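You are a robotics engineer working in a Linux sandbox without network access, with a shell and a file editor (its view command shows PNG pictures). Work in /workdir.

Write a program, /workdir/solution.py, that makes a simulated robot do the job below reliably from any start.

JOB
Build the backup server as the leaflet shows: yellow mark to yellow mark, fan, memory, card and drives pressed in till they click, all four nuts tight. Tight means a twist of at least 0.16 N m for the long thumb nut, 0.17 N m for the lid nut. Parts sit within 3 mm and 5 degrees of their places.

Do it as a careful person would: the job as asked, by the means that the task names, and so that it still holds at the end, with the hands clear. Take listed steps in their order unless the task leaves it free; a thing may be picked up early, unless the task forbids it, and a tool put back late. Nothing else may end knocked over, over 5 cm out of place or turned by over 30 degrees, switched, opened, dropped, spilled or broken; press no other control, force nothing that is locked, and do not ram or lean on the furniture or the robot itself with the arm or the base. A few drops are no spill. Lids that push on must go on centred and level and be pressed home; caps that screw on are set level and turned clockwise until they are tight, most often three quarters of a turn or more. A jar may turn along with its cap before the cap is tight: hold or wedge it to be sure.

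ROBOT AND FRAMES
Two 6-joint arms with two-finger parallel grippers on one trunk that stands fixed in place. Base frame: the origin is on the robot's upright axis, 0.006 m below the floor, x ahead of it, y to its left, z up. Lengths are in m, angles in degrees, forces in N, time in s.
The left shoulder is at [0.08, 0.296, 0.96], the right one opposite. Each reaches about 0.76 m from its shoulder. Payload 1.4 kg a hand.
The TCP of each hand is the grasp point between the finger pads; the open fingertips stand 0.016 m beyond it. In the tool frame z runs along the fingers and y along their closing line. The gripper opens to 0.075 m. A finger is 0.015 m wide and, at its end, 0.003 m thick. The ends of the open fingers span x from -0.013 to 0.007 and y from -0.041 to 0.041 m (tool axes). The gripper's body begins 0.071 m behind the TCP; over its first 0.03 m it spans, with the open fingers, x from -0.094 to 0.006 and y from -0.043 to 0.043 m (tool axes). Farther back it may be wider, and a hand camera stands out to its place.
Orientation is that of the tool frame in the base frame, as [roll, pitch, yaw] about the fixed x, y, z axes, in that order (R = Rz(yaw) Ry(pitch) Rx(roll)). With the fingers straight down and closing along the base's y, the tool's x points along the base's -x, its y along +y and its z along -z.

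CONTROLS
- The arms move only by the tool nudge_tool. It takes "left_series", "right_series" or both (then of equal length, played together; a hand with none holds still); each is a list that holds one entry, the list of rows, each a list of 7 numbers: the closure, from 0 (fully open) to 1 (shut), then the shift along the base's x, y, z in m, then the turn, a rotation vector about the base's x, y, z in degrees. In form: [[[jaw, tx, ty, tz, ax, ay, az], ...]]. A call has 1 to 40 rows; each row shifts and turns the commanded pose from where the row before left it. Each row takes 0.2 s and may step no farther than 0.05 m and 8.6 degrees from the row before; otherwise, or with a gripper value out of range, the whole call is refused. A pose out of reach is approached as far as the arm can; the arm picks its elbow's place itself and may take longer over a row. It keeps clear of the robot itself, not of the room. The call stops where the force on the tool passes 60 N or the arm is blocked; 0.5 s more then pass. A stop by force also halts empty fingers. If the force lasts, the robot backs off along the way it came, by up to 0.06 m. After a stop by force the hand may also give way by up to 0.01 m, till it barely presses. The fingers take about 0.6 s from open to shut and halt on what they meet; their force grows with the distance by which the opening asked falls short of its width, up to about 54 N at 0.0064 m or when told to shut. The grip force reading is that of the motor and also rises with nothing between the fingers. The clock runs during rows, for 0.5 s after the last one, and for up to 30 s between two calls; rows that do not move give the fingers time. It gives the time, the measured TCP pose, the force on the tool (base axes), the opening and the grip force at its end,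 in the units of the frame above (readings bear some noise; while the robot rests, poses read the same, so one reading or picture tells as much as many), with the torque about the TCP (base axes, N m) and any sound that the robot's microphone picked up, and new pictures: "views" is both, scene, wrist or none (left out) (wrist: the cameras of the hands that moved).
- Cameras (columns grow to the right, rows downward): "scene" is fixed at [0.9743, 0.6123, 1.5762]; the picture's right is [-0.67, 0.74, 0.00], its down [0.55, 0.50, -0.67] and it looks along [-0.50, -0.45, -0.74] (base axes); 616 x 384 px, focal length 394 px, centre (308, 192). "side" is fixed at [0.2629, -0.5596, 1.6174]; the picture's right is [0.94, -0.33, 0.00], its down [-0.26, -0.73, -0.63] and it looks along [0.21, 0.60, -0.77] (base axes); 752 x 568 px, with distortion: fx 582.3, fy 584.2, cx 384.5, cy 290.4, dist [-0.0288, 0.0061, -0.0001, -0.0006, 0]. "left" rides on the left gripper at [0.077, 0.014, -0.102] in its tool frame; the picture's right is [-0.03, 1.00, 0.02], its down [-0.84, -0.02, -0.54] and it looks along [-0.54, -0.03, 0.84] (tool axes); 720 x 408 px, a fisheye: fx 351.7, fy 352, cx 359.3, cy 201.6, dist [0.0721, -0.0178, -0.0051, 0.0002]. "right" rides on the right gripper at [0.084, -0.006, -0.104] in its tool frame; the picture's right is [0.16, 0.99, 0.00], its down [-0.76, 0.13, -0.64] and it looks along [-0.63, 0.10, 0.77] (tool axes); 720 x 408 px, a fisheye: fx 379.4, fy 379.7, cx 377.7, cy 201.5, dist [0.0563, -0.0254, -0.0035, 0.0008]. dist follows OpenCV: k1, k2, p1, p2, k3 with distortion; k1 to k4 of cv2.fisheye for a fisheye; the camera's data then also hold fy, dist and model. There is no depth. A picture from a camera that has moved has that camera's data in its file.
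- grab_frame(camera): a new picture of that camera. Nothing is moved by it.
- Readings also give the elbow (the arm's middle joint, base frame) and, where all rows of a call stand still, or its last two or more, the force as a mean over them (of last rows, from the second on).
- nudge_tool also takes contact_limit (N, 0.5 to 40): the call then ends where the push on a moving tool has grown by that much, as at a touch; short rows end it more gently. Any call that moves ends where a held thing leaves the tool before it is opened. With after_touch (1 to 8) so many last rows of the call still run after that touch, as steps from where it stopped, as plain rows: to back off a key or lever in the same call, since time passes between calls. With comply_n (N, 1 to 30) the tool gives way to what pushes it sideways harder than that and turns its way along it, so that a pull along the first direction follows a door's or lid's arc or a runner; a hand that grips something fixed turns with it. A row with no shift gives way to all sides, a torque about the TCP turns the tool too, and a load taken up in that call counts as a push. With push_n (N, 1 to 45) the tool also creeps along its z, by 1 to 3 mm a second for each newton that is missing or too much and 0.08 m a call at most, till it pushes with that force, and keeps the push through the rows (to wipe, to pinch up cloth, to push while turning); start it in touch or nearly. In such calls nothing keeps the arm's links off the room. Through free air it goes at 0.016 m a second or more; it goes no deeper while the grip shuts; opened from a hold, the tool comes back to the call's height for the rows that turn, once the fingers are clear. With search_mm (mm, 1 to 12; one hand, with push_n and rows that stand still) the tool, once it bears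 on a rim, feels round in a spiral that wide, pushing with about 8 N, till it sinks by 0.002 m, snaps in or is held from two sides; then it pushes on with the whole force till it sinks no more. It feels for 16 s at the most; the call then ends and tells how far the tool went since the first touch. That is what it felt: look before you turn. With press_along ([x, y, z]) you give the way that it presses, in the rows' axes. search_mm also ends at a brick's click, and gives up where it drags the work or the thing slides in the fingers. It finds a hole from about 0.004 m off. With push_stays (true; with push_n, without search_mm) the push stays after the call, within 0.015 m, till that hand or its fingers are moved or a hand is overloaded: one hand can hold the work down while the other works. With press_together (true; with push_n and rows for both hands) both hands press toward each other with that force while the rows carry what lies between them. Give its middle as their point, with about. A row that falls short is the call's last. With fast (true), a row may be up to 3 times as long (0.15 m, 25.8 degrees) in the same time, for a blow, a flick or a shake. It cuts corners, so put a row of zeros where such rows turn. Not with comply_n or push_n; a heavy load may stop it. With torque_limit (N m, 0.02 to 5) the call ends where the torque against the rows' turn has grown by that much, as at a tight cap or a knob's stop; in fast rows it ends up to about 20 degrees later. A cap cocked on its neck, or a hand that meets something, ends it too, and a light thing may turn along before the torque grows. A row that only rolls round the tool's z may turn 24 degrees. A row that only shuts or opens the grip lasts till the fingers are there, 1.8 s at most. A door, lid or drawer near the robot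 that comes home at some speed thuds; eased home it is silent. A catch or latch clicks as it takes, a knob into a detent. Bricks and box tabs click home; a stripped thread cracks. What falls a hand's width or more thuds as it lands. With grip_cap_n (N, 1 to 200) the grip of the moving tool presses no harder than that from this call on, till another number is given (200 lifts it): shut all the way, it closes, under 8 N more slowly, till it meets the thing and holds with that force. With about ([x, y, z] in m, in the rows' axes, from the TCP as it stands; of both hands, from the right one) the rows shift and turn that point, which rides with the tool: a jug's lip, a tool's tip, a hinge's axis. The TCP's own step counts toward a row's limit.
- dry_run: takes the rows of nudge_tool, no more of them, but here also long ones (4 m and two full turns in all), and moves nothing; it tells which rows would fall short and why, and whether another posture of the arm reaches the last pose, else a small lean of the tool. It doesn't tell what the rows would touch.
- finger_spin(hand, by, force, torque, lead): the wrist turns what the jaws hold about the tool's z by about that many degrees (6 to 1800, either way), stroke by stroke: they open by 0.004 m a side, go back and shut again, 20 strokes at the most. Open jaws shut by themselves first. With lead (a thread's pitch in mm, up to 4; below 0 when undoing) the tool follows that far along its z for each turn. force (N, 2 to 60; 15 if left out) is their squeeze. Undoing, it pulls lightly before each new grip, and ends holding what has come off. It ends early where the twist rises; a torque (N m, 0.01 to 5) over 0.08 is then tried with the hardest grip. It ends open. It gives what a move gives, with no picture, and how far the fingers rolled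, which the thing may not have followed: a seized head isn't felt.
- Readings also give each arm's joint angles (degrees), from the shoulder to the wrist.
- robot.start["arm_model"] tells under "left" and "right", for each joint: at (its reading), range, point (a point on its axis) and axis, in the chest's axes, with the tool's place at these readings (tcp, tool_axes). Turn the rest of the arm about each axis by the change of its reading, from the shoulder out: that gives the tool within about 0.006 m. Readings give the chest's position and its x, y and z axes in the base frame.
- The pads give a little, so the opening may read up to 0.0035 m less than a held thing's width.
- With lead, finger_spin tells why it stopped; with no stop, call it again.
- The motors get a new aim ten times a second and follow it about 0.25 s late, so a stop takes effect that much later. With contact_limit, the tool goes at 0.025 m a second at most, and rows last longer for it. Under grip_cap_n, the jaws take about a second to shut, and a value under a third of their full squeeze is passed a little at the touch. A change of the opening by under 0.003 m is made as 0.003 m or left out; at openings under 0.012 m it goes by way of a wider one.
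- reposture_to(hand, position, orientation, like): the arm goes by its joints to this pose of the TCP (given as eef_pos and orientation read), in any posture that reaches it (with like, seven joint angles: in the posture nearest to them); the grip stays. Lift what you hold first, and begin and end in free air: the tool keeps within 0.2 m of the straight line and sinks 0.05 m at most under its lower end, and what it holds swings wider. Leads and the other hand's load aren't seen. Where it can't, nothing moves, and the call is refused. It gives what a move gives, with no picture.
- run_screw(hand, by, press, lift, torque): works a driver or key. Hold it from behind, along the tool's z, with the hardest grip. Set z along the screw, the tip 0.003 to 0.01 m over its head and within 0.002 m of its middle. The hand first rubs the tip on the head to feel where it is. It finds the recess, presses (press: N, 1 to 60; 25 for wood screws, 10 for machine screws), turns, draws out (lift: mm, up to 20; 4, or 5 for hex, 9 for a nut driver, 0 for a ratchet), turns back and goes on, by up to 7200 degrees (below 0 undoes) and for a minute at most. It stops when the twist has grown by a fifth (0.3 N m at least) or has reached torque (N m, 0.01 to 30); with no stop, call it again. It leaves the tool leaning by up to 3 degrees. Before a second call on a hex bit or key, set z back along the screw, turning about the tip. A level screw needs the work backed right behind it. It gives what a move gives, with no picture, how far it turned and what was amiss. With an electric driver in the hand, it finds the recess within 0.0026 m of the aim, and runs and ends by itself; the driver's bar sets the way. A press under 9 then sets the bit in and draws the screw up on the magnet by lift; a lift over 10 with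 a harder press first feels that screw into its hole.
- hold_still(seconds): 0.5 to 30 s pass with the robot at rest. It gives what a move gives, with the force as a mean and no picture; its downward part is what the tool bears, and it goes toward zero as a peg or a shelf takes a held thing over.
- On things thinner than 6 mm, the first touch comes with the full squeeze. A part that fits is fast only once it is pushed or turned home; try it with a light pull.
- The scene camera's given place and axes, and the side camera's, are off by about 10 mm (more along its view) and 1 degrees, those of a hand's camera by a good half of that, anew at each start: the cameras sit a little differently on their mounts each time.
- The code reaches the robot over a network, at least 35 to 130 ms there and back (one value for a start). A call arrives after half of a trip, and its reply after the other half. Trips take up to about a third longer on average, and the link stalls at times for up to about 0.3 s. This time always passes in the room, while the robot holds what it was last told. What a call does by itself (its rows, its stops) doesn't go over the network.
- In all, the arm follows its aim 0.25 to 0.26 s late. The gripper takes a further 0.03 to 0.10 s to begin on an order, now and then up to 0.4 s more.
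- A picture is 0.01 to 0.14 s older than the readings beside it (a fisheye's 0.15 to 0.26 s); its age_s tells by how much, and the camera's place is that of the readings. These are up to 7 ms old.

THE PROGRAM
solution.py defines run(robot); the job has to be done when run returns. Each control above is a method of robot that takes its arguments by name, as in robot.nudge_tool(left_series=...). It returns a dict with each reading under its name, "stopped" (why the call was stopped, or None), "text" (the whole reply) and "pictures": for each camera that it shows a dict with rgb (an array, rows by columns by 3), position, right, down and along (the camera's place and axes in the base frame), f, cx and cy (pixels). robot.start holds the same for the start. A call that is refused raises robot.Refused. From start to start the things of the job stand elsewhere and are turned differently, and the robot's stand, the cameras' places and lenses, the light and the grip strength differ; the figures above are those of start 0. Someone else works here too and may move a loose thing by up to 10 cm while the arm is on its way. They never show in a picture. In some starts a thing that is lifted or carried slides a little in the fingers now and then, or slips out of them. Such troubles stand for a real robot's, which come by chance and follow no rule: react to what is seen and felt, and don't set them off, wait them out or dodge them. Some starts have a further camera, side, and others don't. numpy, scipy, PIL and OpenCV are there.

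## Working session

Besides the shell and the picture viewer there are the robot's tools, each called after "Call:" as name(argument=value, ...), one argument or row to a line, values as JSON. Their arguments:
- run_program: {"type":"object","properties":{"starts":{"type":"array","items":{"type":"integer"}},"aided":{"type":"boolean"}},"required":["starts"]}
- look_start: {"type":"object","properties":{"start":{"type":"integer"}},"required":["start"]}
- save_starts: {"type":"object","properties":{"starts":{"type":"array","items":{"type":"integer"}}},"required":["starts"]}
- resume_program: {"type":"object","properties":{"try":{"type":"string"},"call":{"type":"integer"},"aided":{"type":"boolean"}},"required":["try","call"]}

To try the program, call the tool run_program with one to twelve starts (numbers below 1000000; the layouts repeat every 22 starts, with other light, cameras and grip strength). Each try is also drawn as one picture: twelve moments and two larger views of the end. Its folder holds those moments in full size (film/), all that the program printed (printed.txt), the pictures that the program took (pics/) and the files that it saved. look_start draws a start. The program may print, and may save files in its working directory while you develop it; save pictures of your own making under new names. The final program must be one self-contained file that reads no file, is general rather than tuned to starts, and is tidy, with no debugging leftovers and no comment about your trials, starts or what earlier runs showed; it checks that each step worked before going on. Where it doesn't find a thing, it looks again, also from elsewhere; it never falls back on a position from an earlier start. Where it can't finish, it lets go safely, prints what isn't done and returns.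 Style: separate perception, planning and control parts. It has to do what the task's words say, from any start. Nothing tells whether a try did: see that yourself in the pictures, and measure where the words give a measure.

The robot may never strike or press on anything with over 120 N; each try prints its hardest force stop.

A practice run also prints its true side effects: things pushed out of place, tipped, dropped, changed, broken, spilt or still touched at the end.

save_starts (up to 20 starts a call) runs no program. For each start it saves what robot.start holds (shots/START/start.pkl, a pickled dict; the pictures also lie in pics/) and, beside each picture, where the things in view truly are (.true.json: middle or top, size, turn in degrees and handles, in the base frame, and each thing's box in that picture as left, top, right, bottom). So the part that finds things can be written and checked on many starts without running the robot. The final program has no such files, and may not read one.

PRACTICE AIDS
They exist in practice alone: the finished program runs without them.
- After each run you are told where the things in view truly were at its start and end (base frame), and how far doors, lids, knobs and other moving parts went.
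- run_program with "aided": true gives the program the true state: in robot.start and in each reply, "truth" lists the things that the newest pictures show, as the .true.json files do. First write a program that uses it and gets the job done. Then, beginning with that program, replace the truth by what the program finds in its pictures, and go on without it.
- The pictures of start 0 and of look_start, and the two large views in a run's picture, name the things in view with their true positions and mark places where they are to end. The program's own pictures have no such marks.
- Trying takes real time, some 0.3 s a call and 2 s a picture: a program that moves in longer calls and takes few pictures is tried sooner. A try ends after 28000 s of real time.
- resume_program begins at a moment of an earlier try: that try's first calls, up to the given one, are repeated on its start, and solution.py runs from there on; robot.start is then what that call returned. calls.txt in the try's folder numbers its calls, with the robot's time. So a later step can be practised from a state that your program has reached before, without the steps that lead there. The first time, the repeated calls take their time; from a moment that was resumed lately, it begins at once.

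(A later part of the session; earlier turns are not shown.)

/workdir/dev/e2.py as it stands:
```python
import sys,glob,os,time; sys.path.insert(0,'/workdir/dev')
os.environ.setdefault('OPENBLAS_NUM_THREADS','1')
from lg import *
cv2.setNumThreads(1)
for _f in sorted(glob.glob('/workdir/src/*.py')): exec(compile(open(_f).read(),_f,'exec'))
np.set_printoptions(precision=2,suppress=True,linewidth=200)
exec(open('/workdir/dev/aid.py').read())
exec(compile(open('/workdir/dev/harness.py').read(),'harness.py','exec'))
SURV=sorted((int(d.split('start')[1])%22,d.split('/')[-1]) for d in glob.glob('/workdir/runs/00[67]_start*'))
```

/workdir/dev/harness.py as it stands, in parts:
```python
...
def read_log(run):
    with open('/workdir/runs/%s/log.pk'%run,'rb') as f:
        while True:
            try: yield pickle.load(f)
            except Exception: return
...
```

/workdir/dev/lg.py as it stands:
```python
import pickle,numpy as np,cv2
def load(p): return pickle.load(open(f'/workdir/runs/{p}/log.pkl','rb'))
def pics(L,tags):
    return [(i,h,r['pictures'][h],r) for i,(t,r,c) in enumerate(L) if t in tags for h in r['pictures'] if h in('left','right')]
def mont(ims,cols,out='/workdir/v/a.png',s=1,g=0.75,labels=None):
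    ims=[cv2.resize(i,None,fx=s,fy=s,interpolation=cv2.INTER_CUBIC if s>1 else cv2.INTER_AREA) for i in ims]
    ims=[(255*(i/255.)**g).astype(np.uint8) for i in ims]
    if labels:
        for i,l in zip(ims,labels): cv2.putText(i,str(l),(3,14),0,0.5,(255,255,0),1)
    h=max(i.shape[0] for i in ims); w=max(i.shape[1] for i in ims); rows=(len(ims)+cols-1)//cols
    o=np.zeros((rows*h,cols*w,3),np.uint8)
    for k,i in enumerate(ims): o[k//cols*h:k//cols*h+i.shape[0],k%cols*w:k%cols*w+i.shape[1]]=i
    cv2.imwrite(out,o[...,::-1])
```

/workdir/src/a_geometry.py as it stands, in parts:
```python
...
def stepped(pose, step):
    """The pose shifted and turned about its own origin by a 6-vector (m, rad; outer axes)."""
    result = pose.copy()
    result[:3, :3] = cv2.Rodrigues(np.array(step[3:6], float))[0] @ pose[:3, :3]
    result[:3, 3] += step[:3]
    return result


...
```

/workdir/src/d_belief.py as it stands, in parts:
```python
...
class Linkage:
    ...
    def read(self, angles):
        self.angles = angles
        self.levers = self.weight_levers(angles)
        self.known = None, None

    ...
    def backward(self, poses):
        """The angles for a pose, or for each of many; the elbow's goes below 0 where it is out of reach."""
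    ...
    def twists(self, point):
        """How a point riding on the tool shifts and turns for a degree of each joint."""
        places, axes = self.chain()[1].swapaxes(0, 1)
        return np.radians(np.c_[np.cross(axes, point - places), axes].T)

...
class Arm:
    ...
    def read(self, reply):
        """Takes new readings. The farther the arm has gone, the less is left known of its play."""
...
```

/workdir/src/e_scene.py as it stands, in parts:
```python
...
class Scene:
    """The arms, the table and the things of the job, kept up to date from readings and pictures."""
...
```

```bash
cd /workdir; cat runs/010_start15/say.txt | tr -s ' ' | cut -c1-250
```

```text
opp [ -26.95 23.41 129.34 -42.42 39.43 -166.76] [ 26.95 23.41 129.34 -42.42 -39.43 166.76]
v90 [-27.03 19.92 87.7 37.04 31.83 -42.15] [ 27.03 19.92 87.7 37.04 -31.83 42.15]
 reached [ -6.2 -27.7 30.1 0.5 -0.22 0.1 ] gap 0.007359129552674386
v90b [-34.07 15.5 88.14 37.8 27.59 29.08] [ 27.03 19.92 87.7 37.04 -31.83 42.15]
 reached [ -6.2 -30.2 35.1 0.35 -0.51 -0.01] gap 0.0017817309654396415
opp2 [-31.37 8.13 122.23 -22.79 30.85 9.22] [ 24.18 17.68 120.74 -29.3 -37.68 70.66]
 reached [-18.1 -33.3 10.2 0.01 -0.08 -0.15] gap 0.005733666534335505
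 #16 nudge_tool stopped in row 2 (right hand): the force on the tool changed by as much as was asked; the commanded pose now lies on the row's line, as far along as the tool got | 
touch 16 0.03949999999999998 [ 0.7 0.7 -1.3]
18 [ 0. 0.4 0. 0.07 -0.07 -0. ] [0.03, -0.09, -0.16] [-0.01, 0.0, 0.0]
19 [ 0.5 0.8 -0.4 0.21 -0.21 0. ] [-0.49, -1.14, 0.61] [-0.01, 0.07, 0.0]
20 [ 0.7 1.3 -2.4 0.21 -0.21 0. ] [-1.37, -1.61, 0.7] [0.0, 0.02, 0.02]
21 [ 1.4 1.8 -4.3 0.28 -0.28 0. ] [-0.87, -1.32, 0.91] [0.02, 0.04, -0.01]
22 [ 1.7 1.6 -5.9 0.21 -0.21 0. ] [0.03, 0.05, 0.44] [0.01, 0.04, 0.02]
23 [ 2.6 2.5 -9.3 0.43 -0.42 0. ] [0.33, 0.39, 1.28] [0.02, 0.07, -0.05]
24 [ 2.4 2.7 -17.1 0.28 -0.28 0. ] [-0.72, -0.93, 1.26] [-0.02, 0.09, 0.01]
25 [ 7.2 2.9 -19. 0.28 -0.28 -0.1 ] [-3.34, -2.17, 0.52] [0.02, 0.01, -0.01]
26 [ -6.8 0. -21.2 0.07 -0.07 0.1 ] [4.07, 3.8, -1.59] [-0.01, -0.01, 0.03]
27 [ 0.3 3.6 -17.7 0.64 -0.63 0.1 ] [-3.56, -2.71, 1.13] [0.04, 0.03, 0.0]
28 [ 1.4 8.8 -19.1 0.5 -0.49 0.1 ] [-2.51, -3.55, 0.56] [0.02, -0.01, 0.03]
29 [ -0.1 -6.1 -21.3 0.07 -0.07 -0. ] [2.98, 3.72, -1.39] [0.0, 0.0, -0.04]
30 [ 1.9 2. -17.1 0.64 -0.63 0.1 ] [-2.35, -3.04, 1.18] [0.0, 0.01, 0.08]
31 [ 1.6 1.7 -18.4 0.59 -0.55 3.8 ] [-1.12, -1.61, 0.31] [0.01, 0.06, -0.02]
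32 [ 1.2 2.2 -18.9 0.34 -0.36 -3.3 ] [-0.4, -0.15, 0.18] [-0.01, 0.0, 0.02]
33 [ 1.6 1.8 -19.6 0.42 -0.42 -0.3 ] [0.48, 0.43, -0.06] [-0.04, 0.0, -0.03]
34 [ -0.1 1. -21.8 2.76 -0.35 0.01] [2.93, 3.58, -1.46] [-0.04, 0.0, 0.01]
35 [ 1.5 1.9 -19. -2.54 -0.57 0.25] [-2.83, -3.57, 0.55] [0.04, 0.02, 0.03]
36 [ 0.5 1. -21.8 -0.35 -0.21 0.01] [2.92, 3.59, -1.32] [-0.04, 0.01, -0.04]
37 [ 1.8 2.2 -17.8 0.13 2.4 0.35] [-4.74, -3.96, 0.95] [0.0, -0.04, -0.02]
38 [ 1.2 1.2 -21.5 0.3 -2.83 0.39] [3.06, 2.66, -1.06] [0.01, 0.05, 0.02]
39 [ 0.9 2.5 -18.1 0.07 -0.78 0.3 ] [-3.64, -2.74, 0.61] [0.0, -0.03, -0.02]
40 [ 2.1 3.1 -27.2 0.14 -0.85 0.2 ] [-1.22, -0.94, 5.22] [-0.05, -0.06, -0.03]
41 [-0.2 0.2 2.1 -0.42 -0.28 0.21] [-0.63, -0.36, -1.7] [-0.03, -0.06, -0.02]
push 5 42 [ 2.7 1.7 -29.5 0.5 -0.49 -0. ] [-0.91, -0.42, 3.1] [-0.9 -0.2 4.3] [-0.02, -0.04, -0.04]
push 15 43 [ 2.6 1.8 -30.7 0.36 -0.35 0. ] [-2.78, -2.31, 14.38] [-3.3 -2. 16.4] [-0.05, -0.04, -0.02]
push 35 44 [ 1.6 0.9 -35.9 -1.14 1.13 0. ] [-4.87, -4.05, 29.66] [-4.1 -2.6 32.2] [0.32, -0.3, -0.01]
45 [ 2.6 1.8 -33.2 -0.85 0.84 0. ] [-1.99, -1.03, 32.52] [0.15, -0.18, -0.03]
46 [ 3.1 1.8 -31.9 -0.64 0.63 0. ] [-0.42, 0.91, 28.52] [0.1, -0.13, -0.06]
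47 [ 2.9 1.9 -31.2 -0.14 0.14 -0. ] [1.4, 2.09, 19.8] [0.0, 0.0, -0.01]
48 [ 3. 1.7 -29. 0.28 -0.28 0. ] [5.26, 6.0, 2.69] [-0.06, 0.05, -0.04]
 #52 nudge_tool stopped in row 2 (right hand): the force on the tool changed by as much as was asked; the commanded pose now lies on the row's line, as far along as the tool got | 
touch 52 0.03820000000000001 [ 1.2 3.2 -1.6]
54 [ 0.1 0.2 -0.2 0.07 -0.07 -0. ] [1.51, 1.85, -0.48] [-0.01, 0.09, -0.06]
55 [ 0.3 0.4 -0.3 0.15 -0.14 -0. ] [1.43, 1.38, -0.13] [-0.01, 0.0, -0.02]
56 [ 0. 1.6 -0.5 0.22 -0.2 -0. ] [-1.98, -3.24, 0.39] [0.01, -0.03, 0.0]
57 [ 1.2 1.6 -0.8 0.37 -0.34 -0. ] [-1.11, -0.99, 0.99] [0.02, 0.01, -0.03]
58 [ 1. 2.4 -2.4 0.51 -0.34 -0. ] [0.28, 0.5, 0.86] [-0.02, 0.01, -0.01]
59 [ 1.1 2.4 -6.9 0.43 -0.27 -0. ] [0.06, -0.39, 1.22] [-0.01, 0.03, 0.02]
60 [ 1.7 3.2 -14.7 0.51 -0.34 -0. ] [0.03, -0.09, 1.34] [0.0, 0.0, -0.01]
61 [ 6.9 1.8 -17. 0.29 -0.27 -0. ] [-3.59, -3.74, 0.78] [-0.01, 0.02, -0.04]
62 [ -7.6 0.2 -21.1 -0.22 0.2 0.2 ] [3.31, 4.15, -1.47] [-0.02, 0.0, 0.06]
63 [ -2.1 2.4 -17.1 0.22 -0.2 0.1 ] [-2.08, -2.27, 0.12] [-0.01, 0.02, -0.02]
64 [ 0.6 9.7 -16.1 0.43 -0.27 0.2 ] [-3.0, -4.6, 0.73] [0.05, 0.02, 0.02]
65 [ -0.7 -6.9 -19.6 -0.15 0.14 -0.1 ] [1.99, 2.93, -0.83] [-0.01, 0.05, 0.02]
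66 [ 2.4 1.1 -15.3 0.51 -0.33 0.1 ] [-2.5, -3.89, 0.67] [0.01, 0.0, 0.03]
67 [ 0.9 1. -19.1 0.15 -0.13 3.9 ] [1.94, 1.94, -0.6] [-0.01, 0.01, -0.03]
68 [ 1.3 1.7 -16. 0.5 -0.35 -3.7 ] [-2.82, -3.63, 0.78] [0.02, 0.01, 0.05]
69 [ 1.1 1.3 -19.1 0.22 -0.2 -0.4 ] [2.03, 2.23, -0.47] [0.02, 0.02, -0.04]
70 [ -0.3 1.2 -20.5 2.69 -0.05 -0.13] [2.23, 3.8, -1.0] [-0.05, 0.0, -0.02]
71 [ 1. 1. -16.7 -2.32 -0.3 0.08] [-3.28, -4.9, 0.73] [0.06, -0.01, -0.01]
72 [ -1.3 0.7 -20.6 -0.57 -0.02 -0.1 ] [2.57, 3.91, -1.2] [-0.04, 0.01, -0.02]
73 [ 1. 2.8 -14.6 0.42 2.21 -0.28] [-3.08, -3.13, 0.97] [0.01, -0.09, -0.02]
74 [ -0.1 -0.3 -21. 0.09 -2.4 0.13] [2.39, 2.23, -1.16] [-0.04, 0.06, 0.0]
75 [ 0.1 2.5 -16.3 0.3 -0.55 0.1 ] [-2.84, -3.08, 0.88] [0.02, -0.05, -0.03]
76 [ 0.5 3.3 -26.8 0.23 -0.49 0.1 ] [-0.78, 0.15, 4.54] [0.09, 0.02, 0.03]
77 [-0.4 1.7 2.6 -0.28 -0.15 0.1 ] [-0.4, -0.06, -1.43] [0.04, -0.04, -0.05]
push 5 78 [ 1.6 2.5 -29.5 0.58 -0.4 0. ] [-1.49, -1.51, 3.1] [-2.3 -2.3 4.8] [-0.02, 0.06, 0.01]
push 15 79 [ 1.6 2.4 -30.9 -0.32 -0.93 0.01] [-5.1, -4.33, 14.09] [-5.7 -3.5 15.1] [0.12, 0.04, 0.07]
push 35 80 [ 0.1 1.4 -36.9 -3.06 -1.39 -0.04] [-9.35, -6.02, 29.12] [-9.9 -6. 34. ] [0.36, 0.11, 0.21]
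81 [ 0.8 2.2 -34.4 -2.84 -1.6 -0.03] [-8.6, -3.33, 32.45] [0.17, 0.21, 0.15]
82 [ 1.3 2.8 -32.3 -2.48 -1.79 -0.02] [-5.96, -0.24, 28.36] [0.03, 0.2, 0.09]
83 [ 1.1 2.9 -31.2 -1.9 -2.19 -0.1 ] [-4.2, 0.89, 20.76] [0.02, 0.1, 0.0]
84 [ 1.7 2.8 -29.4 -0.67 -1.01 -0.4 ] [2.98, 6.87, 4.73] [-0.1, 0.04, -0.09]
```

```bash
cd /workdir/dev; cat > d.py <<'E'
from e2 import *
L=list(read_log('010_start15')); sc=Scene(L[0][2]); a=sc.arms[1]
def tq(r):
    a.read(r); return np.degrees(a.linkage.twists(a.reading[:3,3])).T@np.r_[r['right_mean force'],r['right_wrist_torque']]
for rng in(range(18,40),range(54,76)):
    T=np.array([tq(L[n][2]) for n in rng]); print(T.mean(0),T.std(0),T.min(0),T.max(0))
for last in(48,84):
    a.read(L[last+1][2]); cmd=a.reading.copy()
    for n in range(last,last-5,-1):
        for row in L[n+1][1]['right_series'][0][::-1]: cmd=stepped(cmd,-np.r_[row[1:4],np.radians(row[4:])])
        t=tq(L[n][2]); print(n,t,a.linkage.backward(cmd)-a.linkage.angles)
for run in('009_start15','009_start33','009_start37'):
    T={'left':[],'right':[]}
    for n,(name,kw,r) in enumerate(read_log(run)):
        if n==0: sc=Scene(r)
        if n>330: break
        for a in sc.arms:
            if a.name+'_mean force' in r and a.name+'_series' in kw and r[a.name+'_grip_width']>.03 and r[a.name+'_gripper_force']<5:
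                a.read(r); T[a.name].append(np.degrees(a.linkage.twists(a.reading[:3,3])).T@np.r_[r[a.name+'_mean force'],r[a.name+'_wrist_torque']])
    for h in T: print(run,h,len(T[h]),np.mean(T[h],0),np.std(T[h],0))
E
python d.py
```

```text
[ 0.01  0.07  0.23  0.19 -0.02 -0.  ] [0.15 0.4  1.14 0.85 0.07 0.04] [-0.24 -0.52 -1.83 -1.41 -0.15 -0.1 ] [0.29 0.79 2.06 1.49 0.11 0.06]
[-0.04  0.04  0.15  0.13  0.    0.03] [0.21 0.45 1.18 0.88 0.06 0.16] [-0.42 -0.55 -1.61 -1.27 -0.11 -0.29] [0.4  0.76 1.88 1.36 0.1  0.27]
48 [ 0.17 -2.48 -3.36 -1.71 -0.07  0.06] [-0.13  1.04  1.09 -1.53 -0.09 -0.32]
47 [ 0.18 -7.68 -4.18  0.36 -0.03  0.02] [-0.16  5.68  2.3  -7.98 -0.1  -0.35]
46 [  0.3  -10.59  -4.93   1.21  -0.07   0.09] [ -0.13   7.93   3.01 -11.64  -0.1   -0.32]
45 [  0.23 -11.6   -4.67   1.98  -0.01   0.04] [ -0.18   9.12   2.98 -13.1   -0.1   -0.37]
44 [ 0.2  -9.86 -2.78  2.67 -0.04  0.02] [ -0.19   9.47   2.82 -13.68  -0.1   -0.38]
84 [ 1.   -3.34 -3.55 -1.61 -0.02 -0.22] [-0.43  1.71  1.1  -2.64 -1.12 -0.63]
83 [ 1.64 -8.32 -3.7   0.64  0.36  0.1 ] [-1.12  6.51  1.36 -8.02 -2.79 -1.04]
82 [  1.96 -11.07  -4.49   1.3    0.54   0.11] [ -1.1    8.69   1.97 -11.52  -2.81  -0.96]
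81 [  1.95 -12.03  -3.92   2.25   0.61   0.24] [ -1.12   9.76   1.89 -12.91  -2.86  -1.01]
80 [  1.44 -10.25  -2.43   2.65   0.56   0.31] [ -1.12  10.2    1.66 -13.42  -2.82  -1.03]
009_start15 left 10 [ 0.12  0.17  0.31  0.21 -0.05  0.01] [0.29 0.28 0.75 0.56 0.09 0.12]
009_start15 right 51 [ 0.01  0.04  0.16  0.14 -0.    0.  ] [0.16 0.46 0.65 0.49 0.08 0.08]
009_start33 left 10 [-0.02  0.06  0.05  0.03 -0.    0.02] [0.27 0.24 0.7  0.55 0.07 0.11]
009_start33 right 50 [ 0.06 -0.07  0.06  0.12 -0.02  0.01] [0.2  0.71 0.67 0.51 0.08 0.09]
009_start37 left 10 [ 0.08 -0.05 -0.13 -0.1  -0.02 -0.02] [0.25 0.41 0.86 0.58 0.09 0.11]
009_start37 right 50 [ 0.03 -0.26 -0.14  0.01  0.   -0.02] [0.24 0.93 0.86 0.45 0.11 0.08]
```

```bash
cd /workdir; ls; wc -l src/*.py dev/*.py; cat src/a_geometry.py src/b_models.py
```

```text
dev
old
pics
runs
shots
solution.py
src
start0
tools
v
   222 src/a_geometry.py
   134 src/b_models.py
   192 src/c_view.py
   248 src/d_belief.py
   105 src/e_scene.py
   173 src/h_paths.py
    79 src/i_grasps.py
    78 src/j_frame.py
    92 src/k_rig.py
    32 dev/aid.py
    95 dev/ba.py
    31 dev/boot.py
    20 dev/d.py
     9 dev/e2.py
    18 dev/env.py
    31 dev/fit_finger.py
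    24 dev/fit_finger2.py
    41 dev/fit_frame.py
    25 dev/fit_lid.py
    42 dev/fit_parts.py
    24 dev/fit_parts2.py
    58 dev/harness.py
    27 dev/kin.py
     5 dev/l.py
    13 dev/lg.py
    15 dev/sect.py
    35 dev/t1.py
     5 dev/t2.py
    18 dev/t3.py
     7 dev/t4.py
     3 dev/t5.py
    17 dev/top.py
     7 dev/tr.py
   144 dev/x1.py
    37 dev/x2.py
    71 dev/xbase.py
    11 dev/zoom.py
  2188 total
"""Builds the backup server with two arms, guided by the hand cameras."""

import heapq
import itertools
from collections import namedtuple
from functools import cached_property, lru_cache

import cv2
import numpy as np
from scipy.spatial import ConvexHull

# =============================================================================
# Geometry: poses are 4 x 4 matrices, lengths are in m, angles in degrees
# =============================================================================

MM = 0.001
X, Y, Z = np.eye(3)


def shift(x=0.0, y=0.0, z=0.0):
    pose = np.eye(4)
    pose[:3, 3] = x, y, z
    return pose


def turn(axis, degrees):
    """The turn about a unit axis by an angle, or by each of many."""
    x, y, z = axis
    skew = np.array([(0, -z, y, 0), (z, 0, -x, 0), (-y, x, 0, 0), (0, 0, 0, 0)])
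    angles = np.radians(np.asarray(degrees, float)[..., None, None])
    return np.eye(4) + np.sin(angles) * skew + (1 - np.cos(angles)) * (skew @ skew)


inverse = np.linalg.inv


def carry(pose, points):
    """The points, given in the axes of a pose (or of each of many), in the outer ones."""
    origin = pose[:3, 3] if pose.ndim == 2 else pose[..., None, :3, 3]
    return np.asarray(points) @ pose[..., :3, :3].swapaxes(-1, -2) + origin


def stepped(pose, step):
    """The pose shifted and turned about its own origin by a 6-vector (m, rad; outer axes)."""
    result = pose.copy()
    result[:3, :3] = cv2.Rodrigues(np.array(step[3:6], float))[0] @ pose[:3, :3]
    result[:3, 3] += step[:3]
    return result


def step_between(start, end):
    """The 6-vector that `stepped` needs to get from one pose to the other."""
    m = end[:3, :3] @ start[:3, :3].T
    spin = 0.5 * np.array([m[2, 1] - m[1, 2], m[0, 2] - m[2, 0], m[1, 0] - m[0, 1]])
    if np.trace(m) < 2.99999:
        spin = cv2.Rodrigues(m)[0][:, 0]
    return np.concatenate([end[:3, 3] - start[:3, 3], spin])


def between(start, end, count):
    """So many poses in even steps from one pose (left out) to the other."""
    step = step_between(start, end)
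    return np.array([stepped(start, step * (k + 1) / count) for k in range(count)])


def turned_about(pose, point, axis, degrees):
    return shift(*point) @ turn(axis, degrees) @ shift(*-np.asarray(point)) @ pose


def norm(vectors):
    return np.sqrt(np.square(vectors).sum(-1))


def unit(vectors):
    return vectors / (norm(vectors)[..., None] + 1e-12)


def heading(vector):
    return np.degrees(np.arctan2(vector[1], vector[0]))


def angle_between(a, b):
    return np.degrees(np.arccos(np.clip(unit(a) @ unit(b), -1, 1)))


def wrapped(degrees):
    return (degrees + 180.0) % 360.0 - 180.0


def lever(offsets):
    """Matrices (3 x 6) that give the shift of points at these offsets from the origin of a step."""
    x, y, z = np.moveaxis(offsets, -1, 0)
    result = np.zeros(x.shape + (3, 6))
    result[..., :3] = np.eye(3)
    for row, column, value in (0, 4, z), (0, 5, -y), (1, 3, -z), (1, 5, x), (2, 3, y), (2, 4, -x):
        result[..., row, column] = value
    return result


def step_axes(pose):
    """The matrix that turns a step from the pose's axes into the outer ones."""
    return np.kron(np.eye(2), pose[:3, :3])


def doubt(millimetres, degrees):
    """The covariance of a step with these deviations, each given once or per axis."""
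    return np.diag(np.square(np.r_[np.ones(3) * millimetres * MM, np.radians(np.ones(3) * degrees)]))


def pairs(*choices):
    return itertools.product(*choices)


def thinned(points, cell):
    return points[np.unique(np.floor(points / cell), axis=0, return_index=True)[1]]


SIDES = (1, -1)


class Solid:
    """A convex body of one colour, given by its corners in mm. A plain one shows no edges."""

    def __init__(self, corners, colour, plain=False, rounding=0.0):
        self.corners = np.array(corners, float) * MM
        self.colour = colour
        self.rounding = rounding * MM
        hull = ConvexHull(self.corners)
        self.planes = hull.equations[np.unique(hull.equations.round(7), axis=0, return_index=True)[1]]
        self.edges = []
        for face, others in enumerate([] if plain else hull.neighbors):
            for opposite, other in enumerate(others):
                normals = hull.equations[[face, other], :3]
                if face < other and normals[0] @ normals[1] < 0.99999:
                    self.edges.append((self.corners[np.delete(hull.simplices[face], opposite)], normals))


def box(xs, ys, zs, colour, plain=False):
    """A box between the given bounds; a single number stands for that far to both sides."""
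    bounds = [(-b, b) if np.isscalar(b) else b for b in (xs, ys, zs)]
    return Solid(list(pairs(*bounds)), colour, plain)


def prism(outline, zs, colour, rounding=0.0):
    return Solid([(x, y, z) for z in zs for x, y in outline], colour, rounding=rounding)


def cylinder(x, y, radius, zs, colour):
    angles = np.linspace(0, 2 * np.pi, 24 if radius > 5 else 12, endpoint=False)
    return prism(list(zip(x + radius * np.cos(angles), y + radius * np.sin(angles))), zs, colour, radius)


class Model:
    """A rigid set of solids, with points strung along its edges."""

    def __init__(self, solids, spacing=2.0):
        self.corners = np.vstack([s.corners for s in solids])
        self.corners = self.corners[ConvexHull(self.corners).vertices]
        self.low = np.array([s.corners.min(0) for s in solids], np.float32)
        self.high = np.array([s.corners.max(0) for s in solids], np.float32)
        self.rounding = np.array([s.rounding for s in solids], np.float32)
        self.bulky = np.flatnonzero((self.high - self.low).min(1) > 0.5 * MM)
        self.middle = (self.low.min(0) + self.high.max(0)) / 2
        self.radius = norm(self.corners - self.middle).max()
        self.colours = np.array([s.colour for s in solids])
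        most = max(len(s.planes) for s in solids)
        self.planes = np.array([np.resize(s.planes, (most, 4)) for s in solids], np.float32)
        rows = []
        for index, solid in enumerate(solids):
            for (a, b), normals in solid.edges:
                count = int(norm(b - a) / (spacing * MM) + 0.8)
                rows += [(a + (b - a) * (k + 0.5) / count, unit(b - a), normals, index) for k in range(count)]
        order = np.random.default_rng(0).permutation(len(rows))
        self.points, self.tangents, self.normals, self.owners = (np.array(column)[order] for column in zip(*rows))

    def cast(self, origin, rays):
        """How far each ray runs to the first solid it meets (inf: none), and which that is."""
        depth, which = np.full(len(rays), np.inf), np.zeros(len(rays), int)
        origin, rays = origin.astype(np.float32), rays.astype(np.float32)
        slowness = 1 / (rays + np.float32(1e-12))
        enter, leave = np.float32(0), np.float32(np.inf)
        for axis in range(3):
            a = slowness[:, axis, None] * (self.low[:, axis] - origin[axis])
            b = slowness[:, axis, None] * (self.high[:, axis] - origin[axis])
            enter, leave = np.maximum(enter, np.minimum(a, b)), np.minimum(leave, np.maximum(a, b))
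        ray, solid = np.nonzero(enter <= leave)
        closing = np.einsum('npk,nk->np', self.planes[solid, :, :3], rays[ray]) + np.float32(1e-12)
        reach = -(self.planes[:, :, :3] @ origin + self.planes[:, :, 3])[solid] / closing
        enter = np.where(closing < 0, reach, 0).max(1)
        hits = np.flatnonzero((enter > 0) & (enter <= np.where(closing > 0, reach, np.inf).min(1)))
        hits = hits[np.argsort(-enter[hits])]
        depth[ray[hits]], which[ray[hits]] = enter[hits], solid[hits]
        return depth, which

    def distance(self, points, within):
        """How far points lie outside the solids' rounded boxes (below 0: inside), where that is near."""
        order = np.argsort(points[:, 2])
        points = np.asfortranarray(points[order], np.float32)
        result = np.full(len(points), within, np.float32)
        near = ((self.low < points.max(0) + within) & (self.high > points.min(0) - within)).all(1)
        for index in self.bulky[near[self.bulky]]:
            low, high, rounding = self.low[index], self.high[index], self.rounding[index]
            lower = slice(np.searchsorted(points[:, 2], high[2] + np.float32(within)))
            x, y, z = np.maximum(low - points[lower], points[lower] - high).T
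            x, y = x + rounding, y + rounding
            flat = np.where((x > 0) & (y > 0), np.hypot(x, y), np.maximum(x, y)) - rounding
            apart = np.where((flat > 0) & (z > 0), np.hypot(flat, z), np.maximum(flat, z))
            result[lower] = np.minimum(result[lower], apart)
        result[order] = result.copy()
        return result

    @cached_property
    def skin(self):
        """Points spread over the surface, the outermost corners among them."""
        cell = min(12 * MM, self.radius / 4)
        points = [self.points]
        for index in self.bulky[self.rounding[self.bulky] == 0]:
            spans = zip(self.low[index], self.high[index])
            points.append(list(pairs(*(np.linspace(a, b, int((b - a) / cell) + 2) for a, b in spans))))
        points = np.vstack(points)
        points = points[self.distance(points, cell) > -0.5 * MM]
        return np.vstack([self.corners[::1 + len(self.corners) // 32], thinned(points, cell)])


# =============================================================================
# The things of the job: their shapes in mm at the nominal size, and their seats
# =============================================================================

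BLACK, GREEN, YELLOW, GOLD, BRASS, STEEL, WHITE, RED, BLUE, PURPLE, GREY, FINGER, WOOD, TABLE, ROOM = range(15)
PALETTE = np.array([
    (30, 30, 32), (15, 75, 40), (170, 150, 25), (130, 105, 35), (100, 75, 20),
    (130, 130, 135), (165, 165, 160), (115, 15, 10), (15, 35, 90), (70, 45, 130),
    (95, 100, 110), (70, 70, 72), (110, 80, 45), (60, 80, 100), (80, 80, 80)], np.float32)

# A place where two fingers can hold a thing: its middle and the width there (mm), the closing line,
# how far the fingertips may reach past the middle (mm, best first), and how much worse than others it is.
Pinch = namedtuple('Pinch', 'middle width line bites cost', defaults=[0.0])


class Kind:
    """A sort of thing: its shape, the turns about z that leave it the same, and where it can be held."""

    def __init__(self, name, solids, twins=(0,), pinches=(), spacing=2.0):
        self.name = name
        self.model = Model(solids, spacing)
        self.twins = np.array([turn(Z, angle) for angle in twins])
        self.round = len(twins) > 4
        self.pinches = [Pinch(*pinch) for pinch in pinches]


def corner_mark(x, y, legs, z):
    return prism([(x, y), (x + legs, y), (x, y + legs)], (z, z + 0.1), YELLOW)


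def frame_solids():
    solids = [box(130, 98, (0, 5), BLACK), box((-114, 54), 75, (7, 10), GREEN), corner_mark(-56.2, -36.2, 15, 10),
              box((-42.4, 2.4), 22.4, (10, 16.1), BLACK), box((-36.2, -3.8), 16.2, (16.1, 16.2), GOLD),
              box((-108, -99.6), 20.3, (10, 17.5), BLACK)]
    for a in SIDES:
        solids += [box((-42.4, 2.4), (a * 19.5, a * 22.4), (16.1, 17.5), BLACK),
                   box((-20 + a * 19.5, -20 + a * 22.4), 19.5, (16.1, 17.5), BLACK),
                   cylinder(-20 + a * 44, 0, 4, (10, 20), STEEL), cylinder(-20 + a * 44, 0, 2.6, (20, 38), STEEL),
                   box((-86.7, 46.7), (a * 56, a * 64), (10, 16.6), BLACK),
                   box((-108.2, -99.4), (a * 20.3, a * 27.3), (10, 20.6), BLACK if a > 0 else YELLOW)]
    for a, b in pairs(SIDES, SIDES):
        solids += [cylinder(-20 + a * 56, b * 34, 4.2, (10, 17.5), STEEL),
                   box((-20 + a * 66.9, -20 + a * 73.8), (b * 55.7, b * 64.3), (10, 20.4), BLACK if a > 0 else YELLOW),
                   cylinder(a * 120, b * 88, 5, (5, 94), BRASS),
                   cylinder(a * 120, b * 88, 2.5, (94, 110 if a == b else 103), STEEL)]
    for x, a in pairs((72.2, 102.1), SIDES):
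        solids.append(box((x - 8.2, x + 8.2), (a * 50.5, a * 54), (5, 39.8), BLACK))
        solids += [box((x + b * 5.2, x + b * 8.2), (a * 42, a * 50.5), (5, 39.8), BLACK) for b in SIDES]
    return solids


def sink_solids():
    solids = [box(28, 28, (0, 21), STEEL)]
    for a in SIDES:
        solids += [box((a * 28, a * 54), 10.9, (0, 3.9), STEEL), cylinder(a * 44, 0, 3, (3.9, 4), BLACK),
                   box((a * 25.5, a * 28), 28, (21, 25), STEEL)]
        solids += [box((a * 15.3, a * 25.5), (b * 25.5, b * 28), (21, 25), STEEL) for b in SIDES]
    return solids


def lid_solids():
    solids = [box(130, 98, (0, 4), WHITE), box(45.2, 6.5, (17.8, 29.9), BLACK)]
    for a in SIDES:
        solids.append(box((a * 34.5, a * 45.3), 5.6, (4, 17.8), BLACK))
        solids += [box((x - 1.75, x + 1.75), (a * 33.2, a * 76.8), (4, 4.1), BLACK) for x in range(-90, 91, 10)]
    return solids


def parts_board_solids():
    solids = [box(120, 150, (0, 8), WOOD), box((-95, -73), (-117, -95), (8, 16), WOOD, plain=True)]
    racks = (-40, 45, 1.2, 6), (0, 45, 1.2, 6), (40, 12, 1.3, 8), (82, 35, 5.4, 20), (124, 35, 5.4, 20)
    for (y, span, gap, height), a, b in pairs(racks, SIDES, SIDES):
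        x = -35 + a * span
        solids.append(box((x - 4, x + 4), (y + b * gap, y + b * (gap + 4.3)), (8, 8 + height), WOOD, plain=True))
    return solids


ANY_TURN = range(0, 360, 20)
FRAME = Kind('server frame', frame_solids(), spacing=2.5,
             pinches=[((a * 120, b * 88, 72), 10, turn(Z, yaw)[:3, 0], [10])
                      for a, b, yaw in pairs(SIDES, SIDES, range(0, 180, 30))])
PARTS_BOARD = Kind('parts board', parts_board_solids(), spacing=4)
PROCESSOR = Kind('processor', [box(18.7, 18.7, (0, 2.2), GREEN), box(15, 15, (2.2, 4.3), GREEN),
                               box(15, 15, (4.3, 4.4), WHITE), corner_mark(-15, -15, 12.2, 4.4)],
                 pinches=[((0, 0, 2), 37.5, line, [2]) for line in (X, Y)], spacing=1.5)
SINK = Kind('heat sink', sink_solids(), (0, 180), [((0, 0, 14), 56, Y, [9, 5]), ((0, 0, 16), 56, X, [7], 1),
                                                   *(((a * 42, 0, 2), 22, Y, [1], 4) for a in SIDES)])
THUMB_NUT = Kind('long thumb nut', [cylinder(0, 0, 7.9, (0, 2.2), RED), cylinder(0, 0, 5.3, (2.2, 28.3), RED),
                                    cylinder(0, 0, 9.1, (28.3, 41.3), RED)],
                 ANY_TURN, [((0, 0, 35), 18, Y, [7]), ((0, 0, 13), 10.5, Y, [6], 0.5)], spacing=1.2)
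FAN = Kind('processor fan', [box(24.9, 24.9, (0, 14.7), BLACK), cylinder(0, 0, 10.2, (14.7, 14.8), WHITE)],
           (0, 90, 180, 270), [((x, 0, 9), 50, Y, [5, 2], abs(x) / 8) for x in (0, -16, 16)], spacing=1.5)
MEMORY = Kind('memory module', [box(66.6, 0.7, (0, 9), GOLD), box((-51.9, 66.4), 3.27, (9, 33), BLUE),
                                box((-66.4, -51.9), 3.27, (9, 33), YELLOW)],
              pinches=[((x, 0, 24), 6.5, Y, [11], abs(x) / 30) for x in (0, -48, 48)])
CARD = Kind('network card', [box(0.8, 20, (0, 10.6), GOLD), box(0.8, (-25.6, 40.1), (10.6, 55.1), GREEN),
                             box(5.9, (-11.6, 22), (26.5, 53), BLACK), box(6.9, (-39.9, -25.6), (16.1, 55), YELLOW)],
            pinches=[((0, 2, 44), 12, X, [11]), ((0, -33, 36), 14, X, [6], 1.5), ((0, -33, 35.5), 39, Z, [4], 2)],
            spacing=1.5)
DRIVE = Kind('backup drive', [box(4.7, 50.1, (0, 70), GREY), box(4.8, 35.1, (28.2, 53.4), WHITE),
                              box(4.8, 35.1, (53.4, 63.2), PURPLE)],
             (0, 180), [((0, y, 58), 9.5, X, [12, 4], abs(y) / 20) for y in (0, -36, 36)])
LID = Kind('server lid', lid_solids(), (0, 180), [((x, 0, 23), 13, Y, [11], abs(x) / 8) for x in (0, -36, 36)], spacing=4)
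LID_NUT = Kind('lid nut', [cylinder(0, 0, 7.3, (0, 5), BRASS), cylinder(0, 0, 11, (5, 16.7), BRASS)],
               ANY_TURN, [((0, 0, 11), 22, Y, [6])], spacing=1.2)

# Where a part belongs in the frame (mm), and how deep it goes in from where it can first touch.
Seat = namedtuple('Seat', 'kind place depth')
SEATS = [Seat(PROCESSOR, (-20, 0, 16.2), 1.3),
         Seat(SINK, (-20, 0, 20.6), 17.4),
         *(Seat(THUMB_NUT, (-20 + a * 44, 0, 24.5), 13.5) for a in SIDES),
         Seat(FAN, (-20, 0, 41.6), 4),
         *(Seat(MEMORY, (-20, a * 60, 10), 6.6) for a in SIDES),
         Seat(CARD, (-103.8, 0, 10), 7.5),
         *(Seat(DRIVE, (x, 0, 5), 35) for x in (72.2, 102.1)),
         Seat(LID, (0, 0, 94), 16),
         *(Seat(LID_NUT, (a * 120, a * 88, 98), 12) for a in SIDES)]


@lru_cache(maxsize=None)
def hand_model(side, opening):
    """The gripper in the tool's axes, at an opening in mm; the fingers alone show edges."""
    blade = [(5.9, -0.15, 16), (-4.7, -0.15, 16), (5.9, 2.75, 16), (-18.5, 0.35, 3.7),
             (-66.7, 2.8, -55.5), (7.7, 2.8, -55), (7.7, 14.1, -55)]
    rib = [(7.4, 1.7, -15.1), (7.4, 7.75, -15.1), (7.7, 23.5, -53.8), (7.8, 23.5, -61.7),
           (7.8, 3.6, -61.7), (-28.7, 3.6, -61.9), (-28.7, 23.5, -61.9)]
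    solids = [Solid([(x, a * (y + opening / 2), z) for x, y, z in corners], FINGER)
              for corners, a in pairs((blade, rib), SIDES)]
    rack = (side * (opening / 2 - 35), side * (opening / 2 + 23))
    return Model(solids + [box((-14, 8), rack, (-80, -62), FINGER, plain=True),
                           box((-94, 7), 43, (-101, -70), FINGER, plain=True),
                           box((-79, -9), 35, (-270, -101), FINGER, plain=True)])
```

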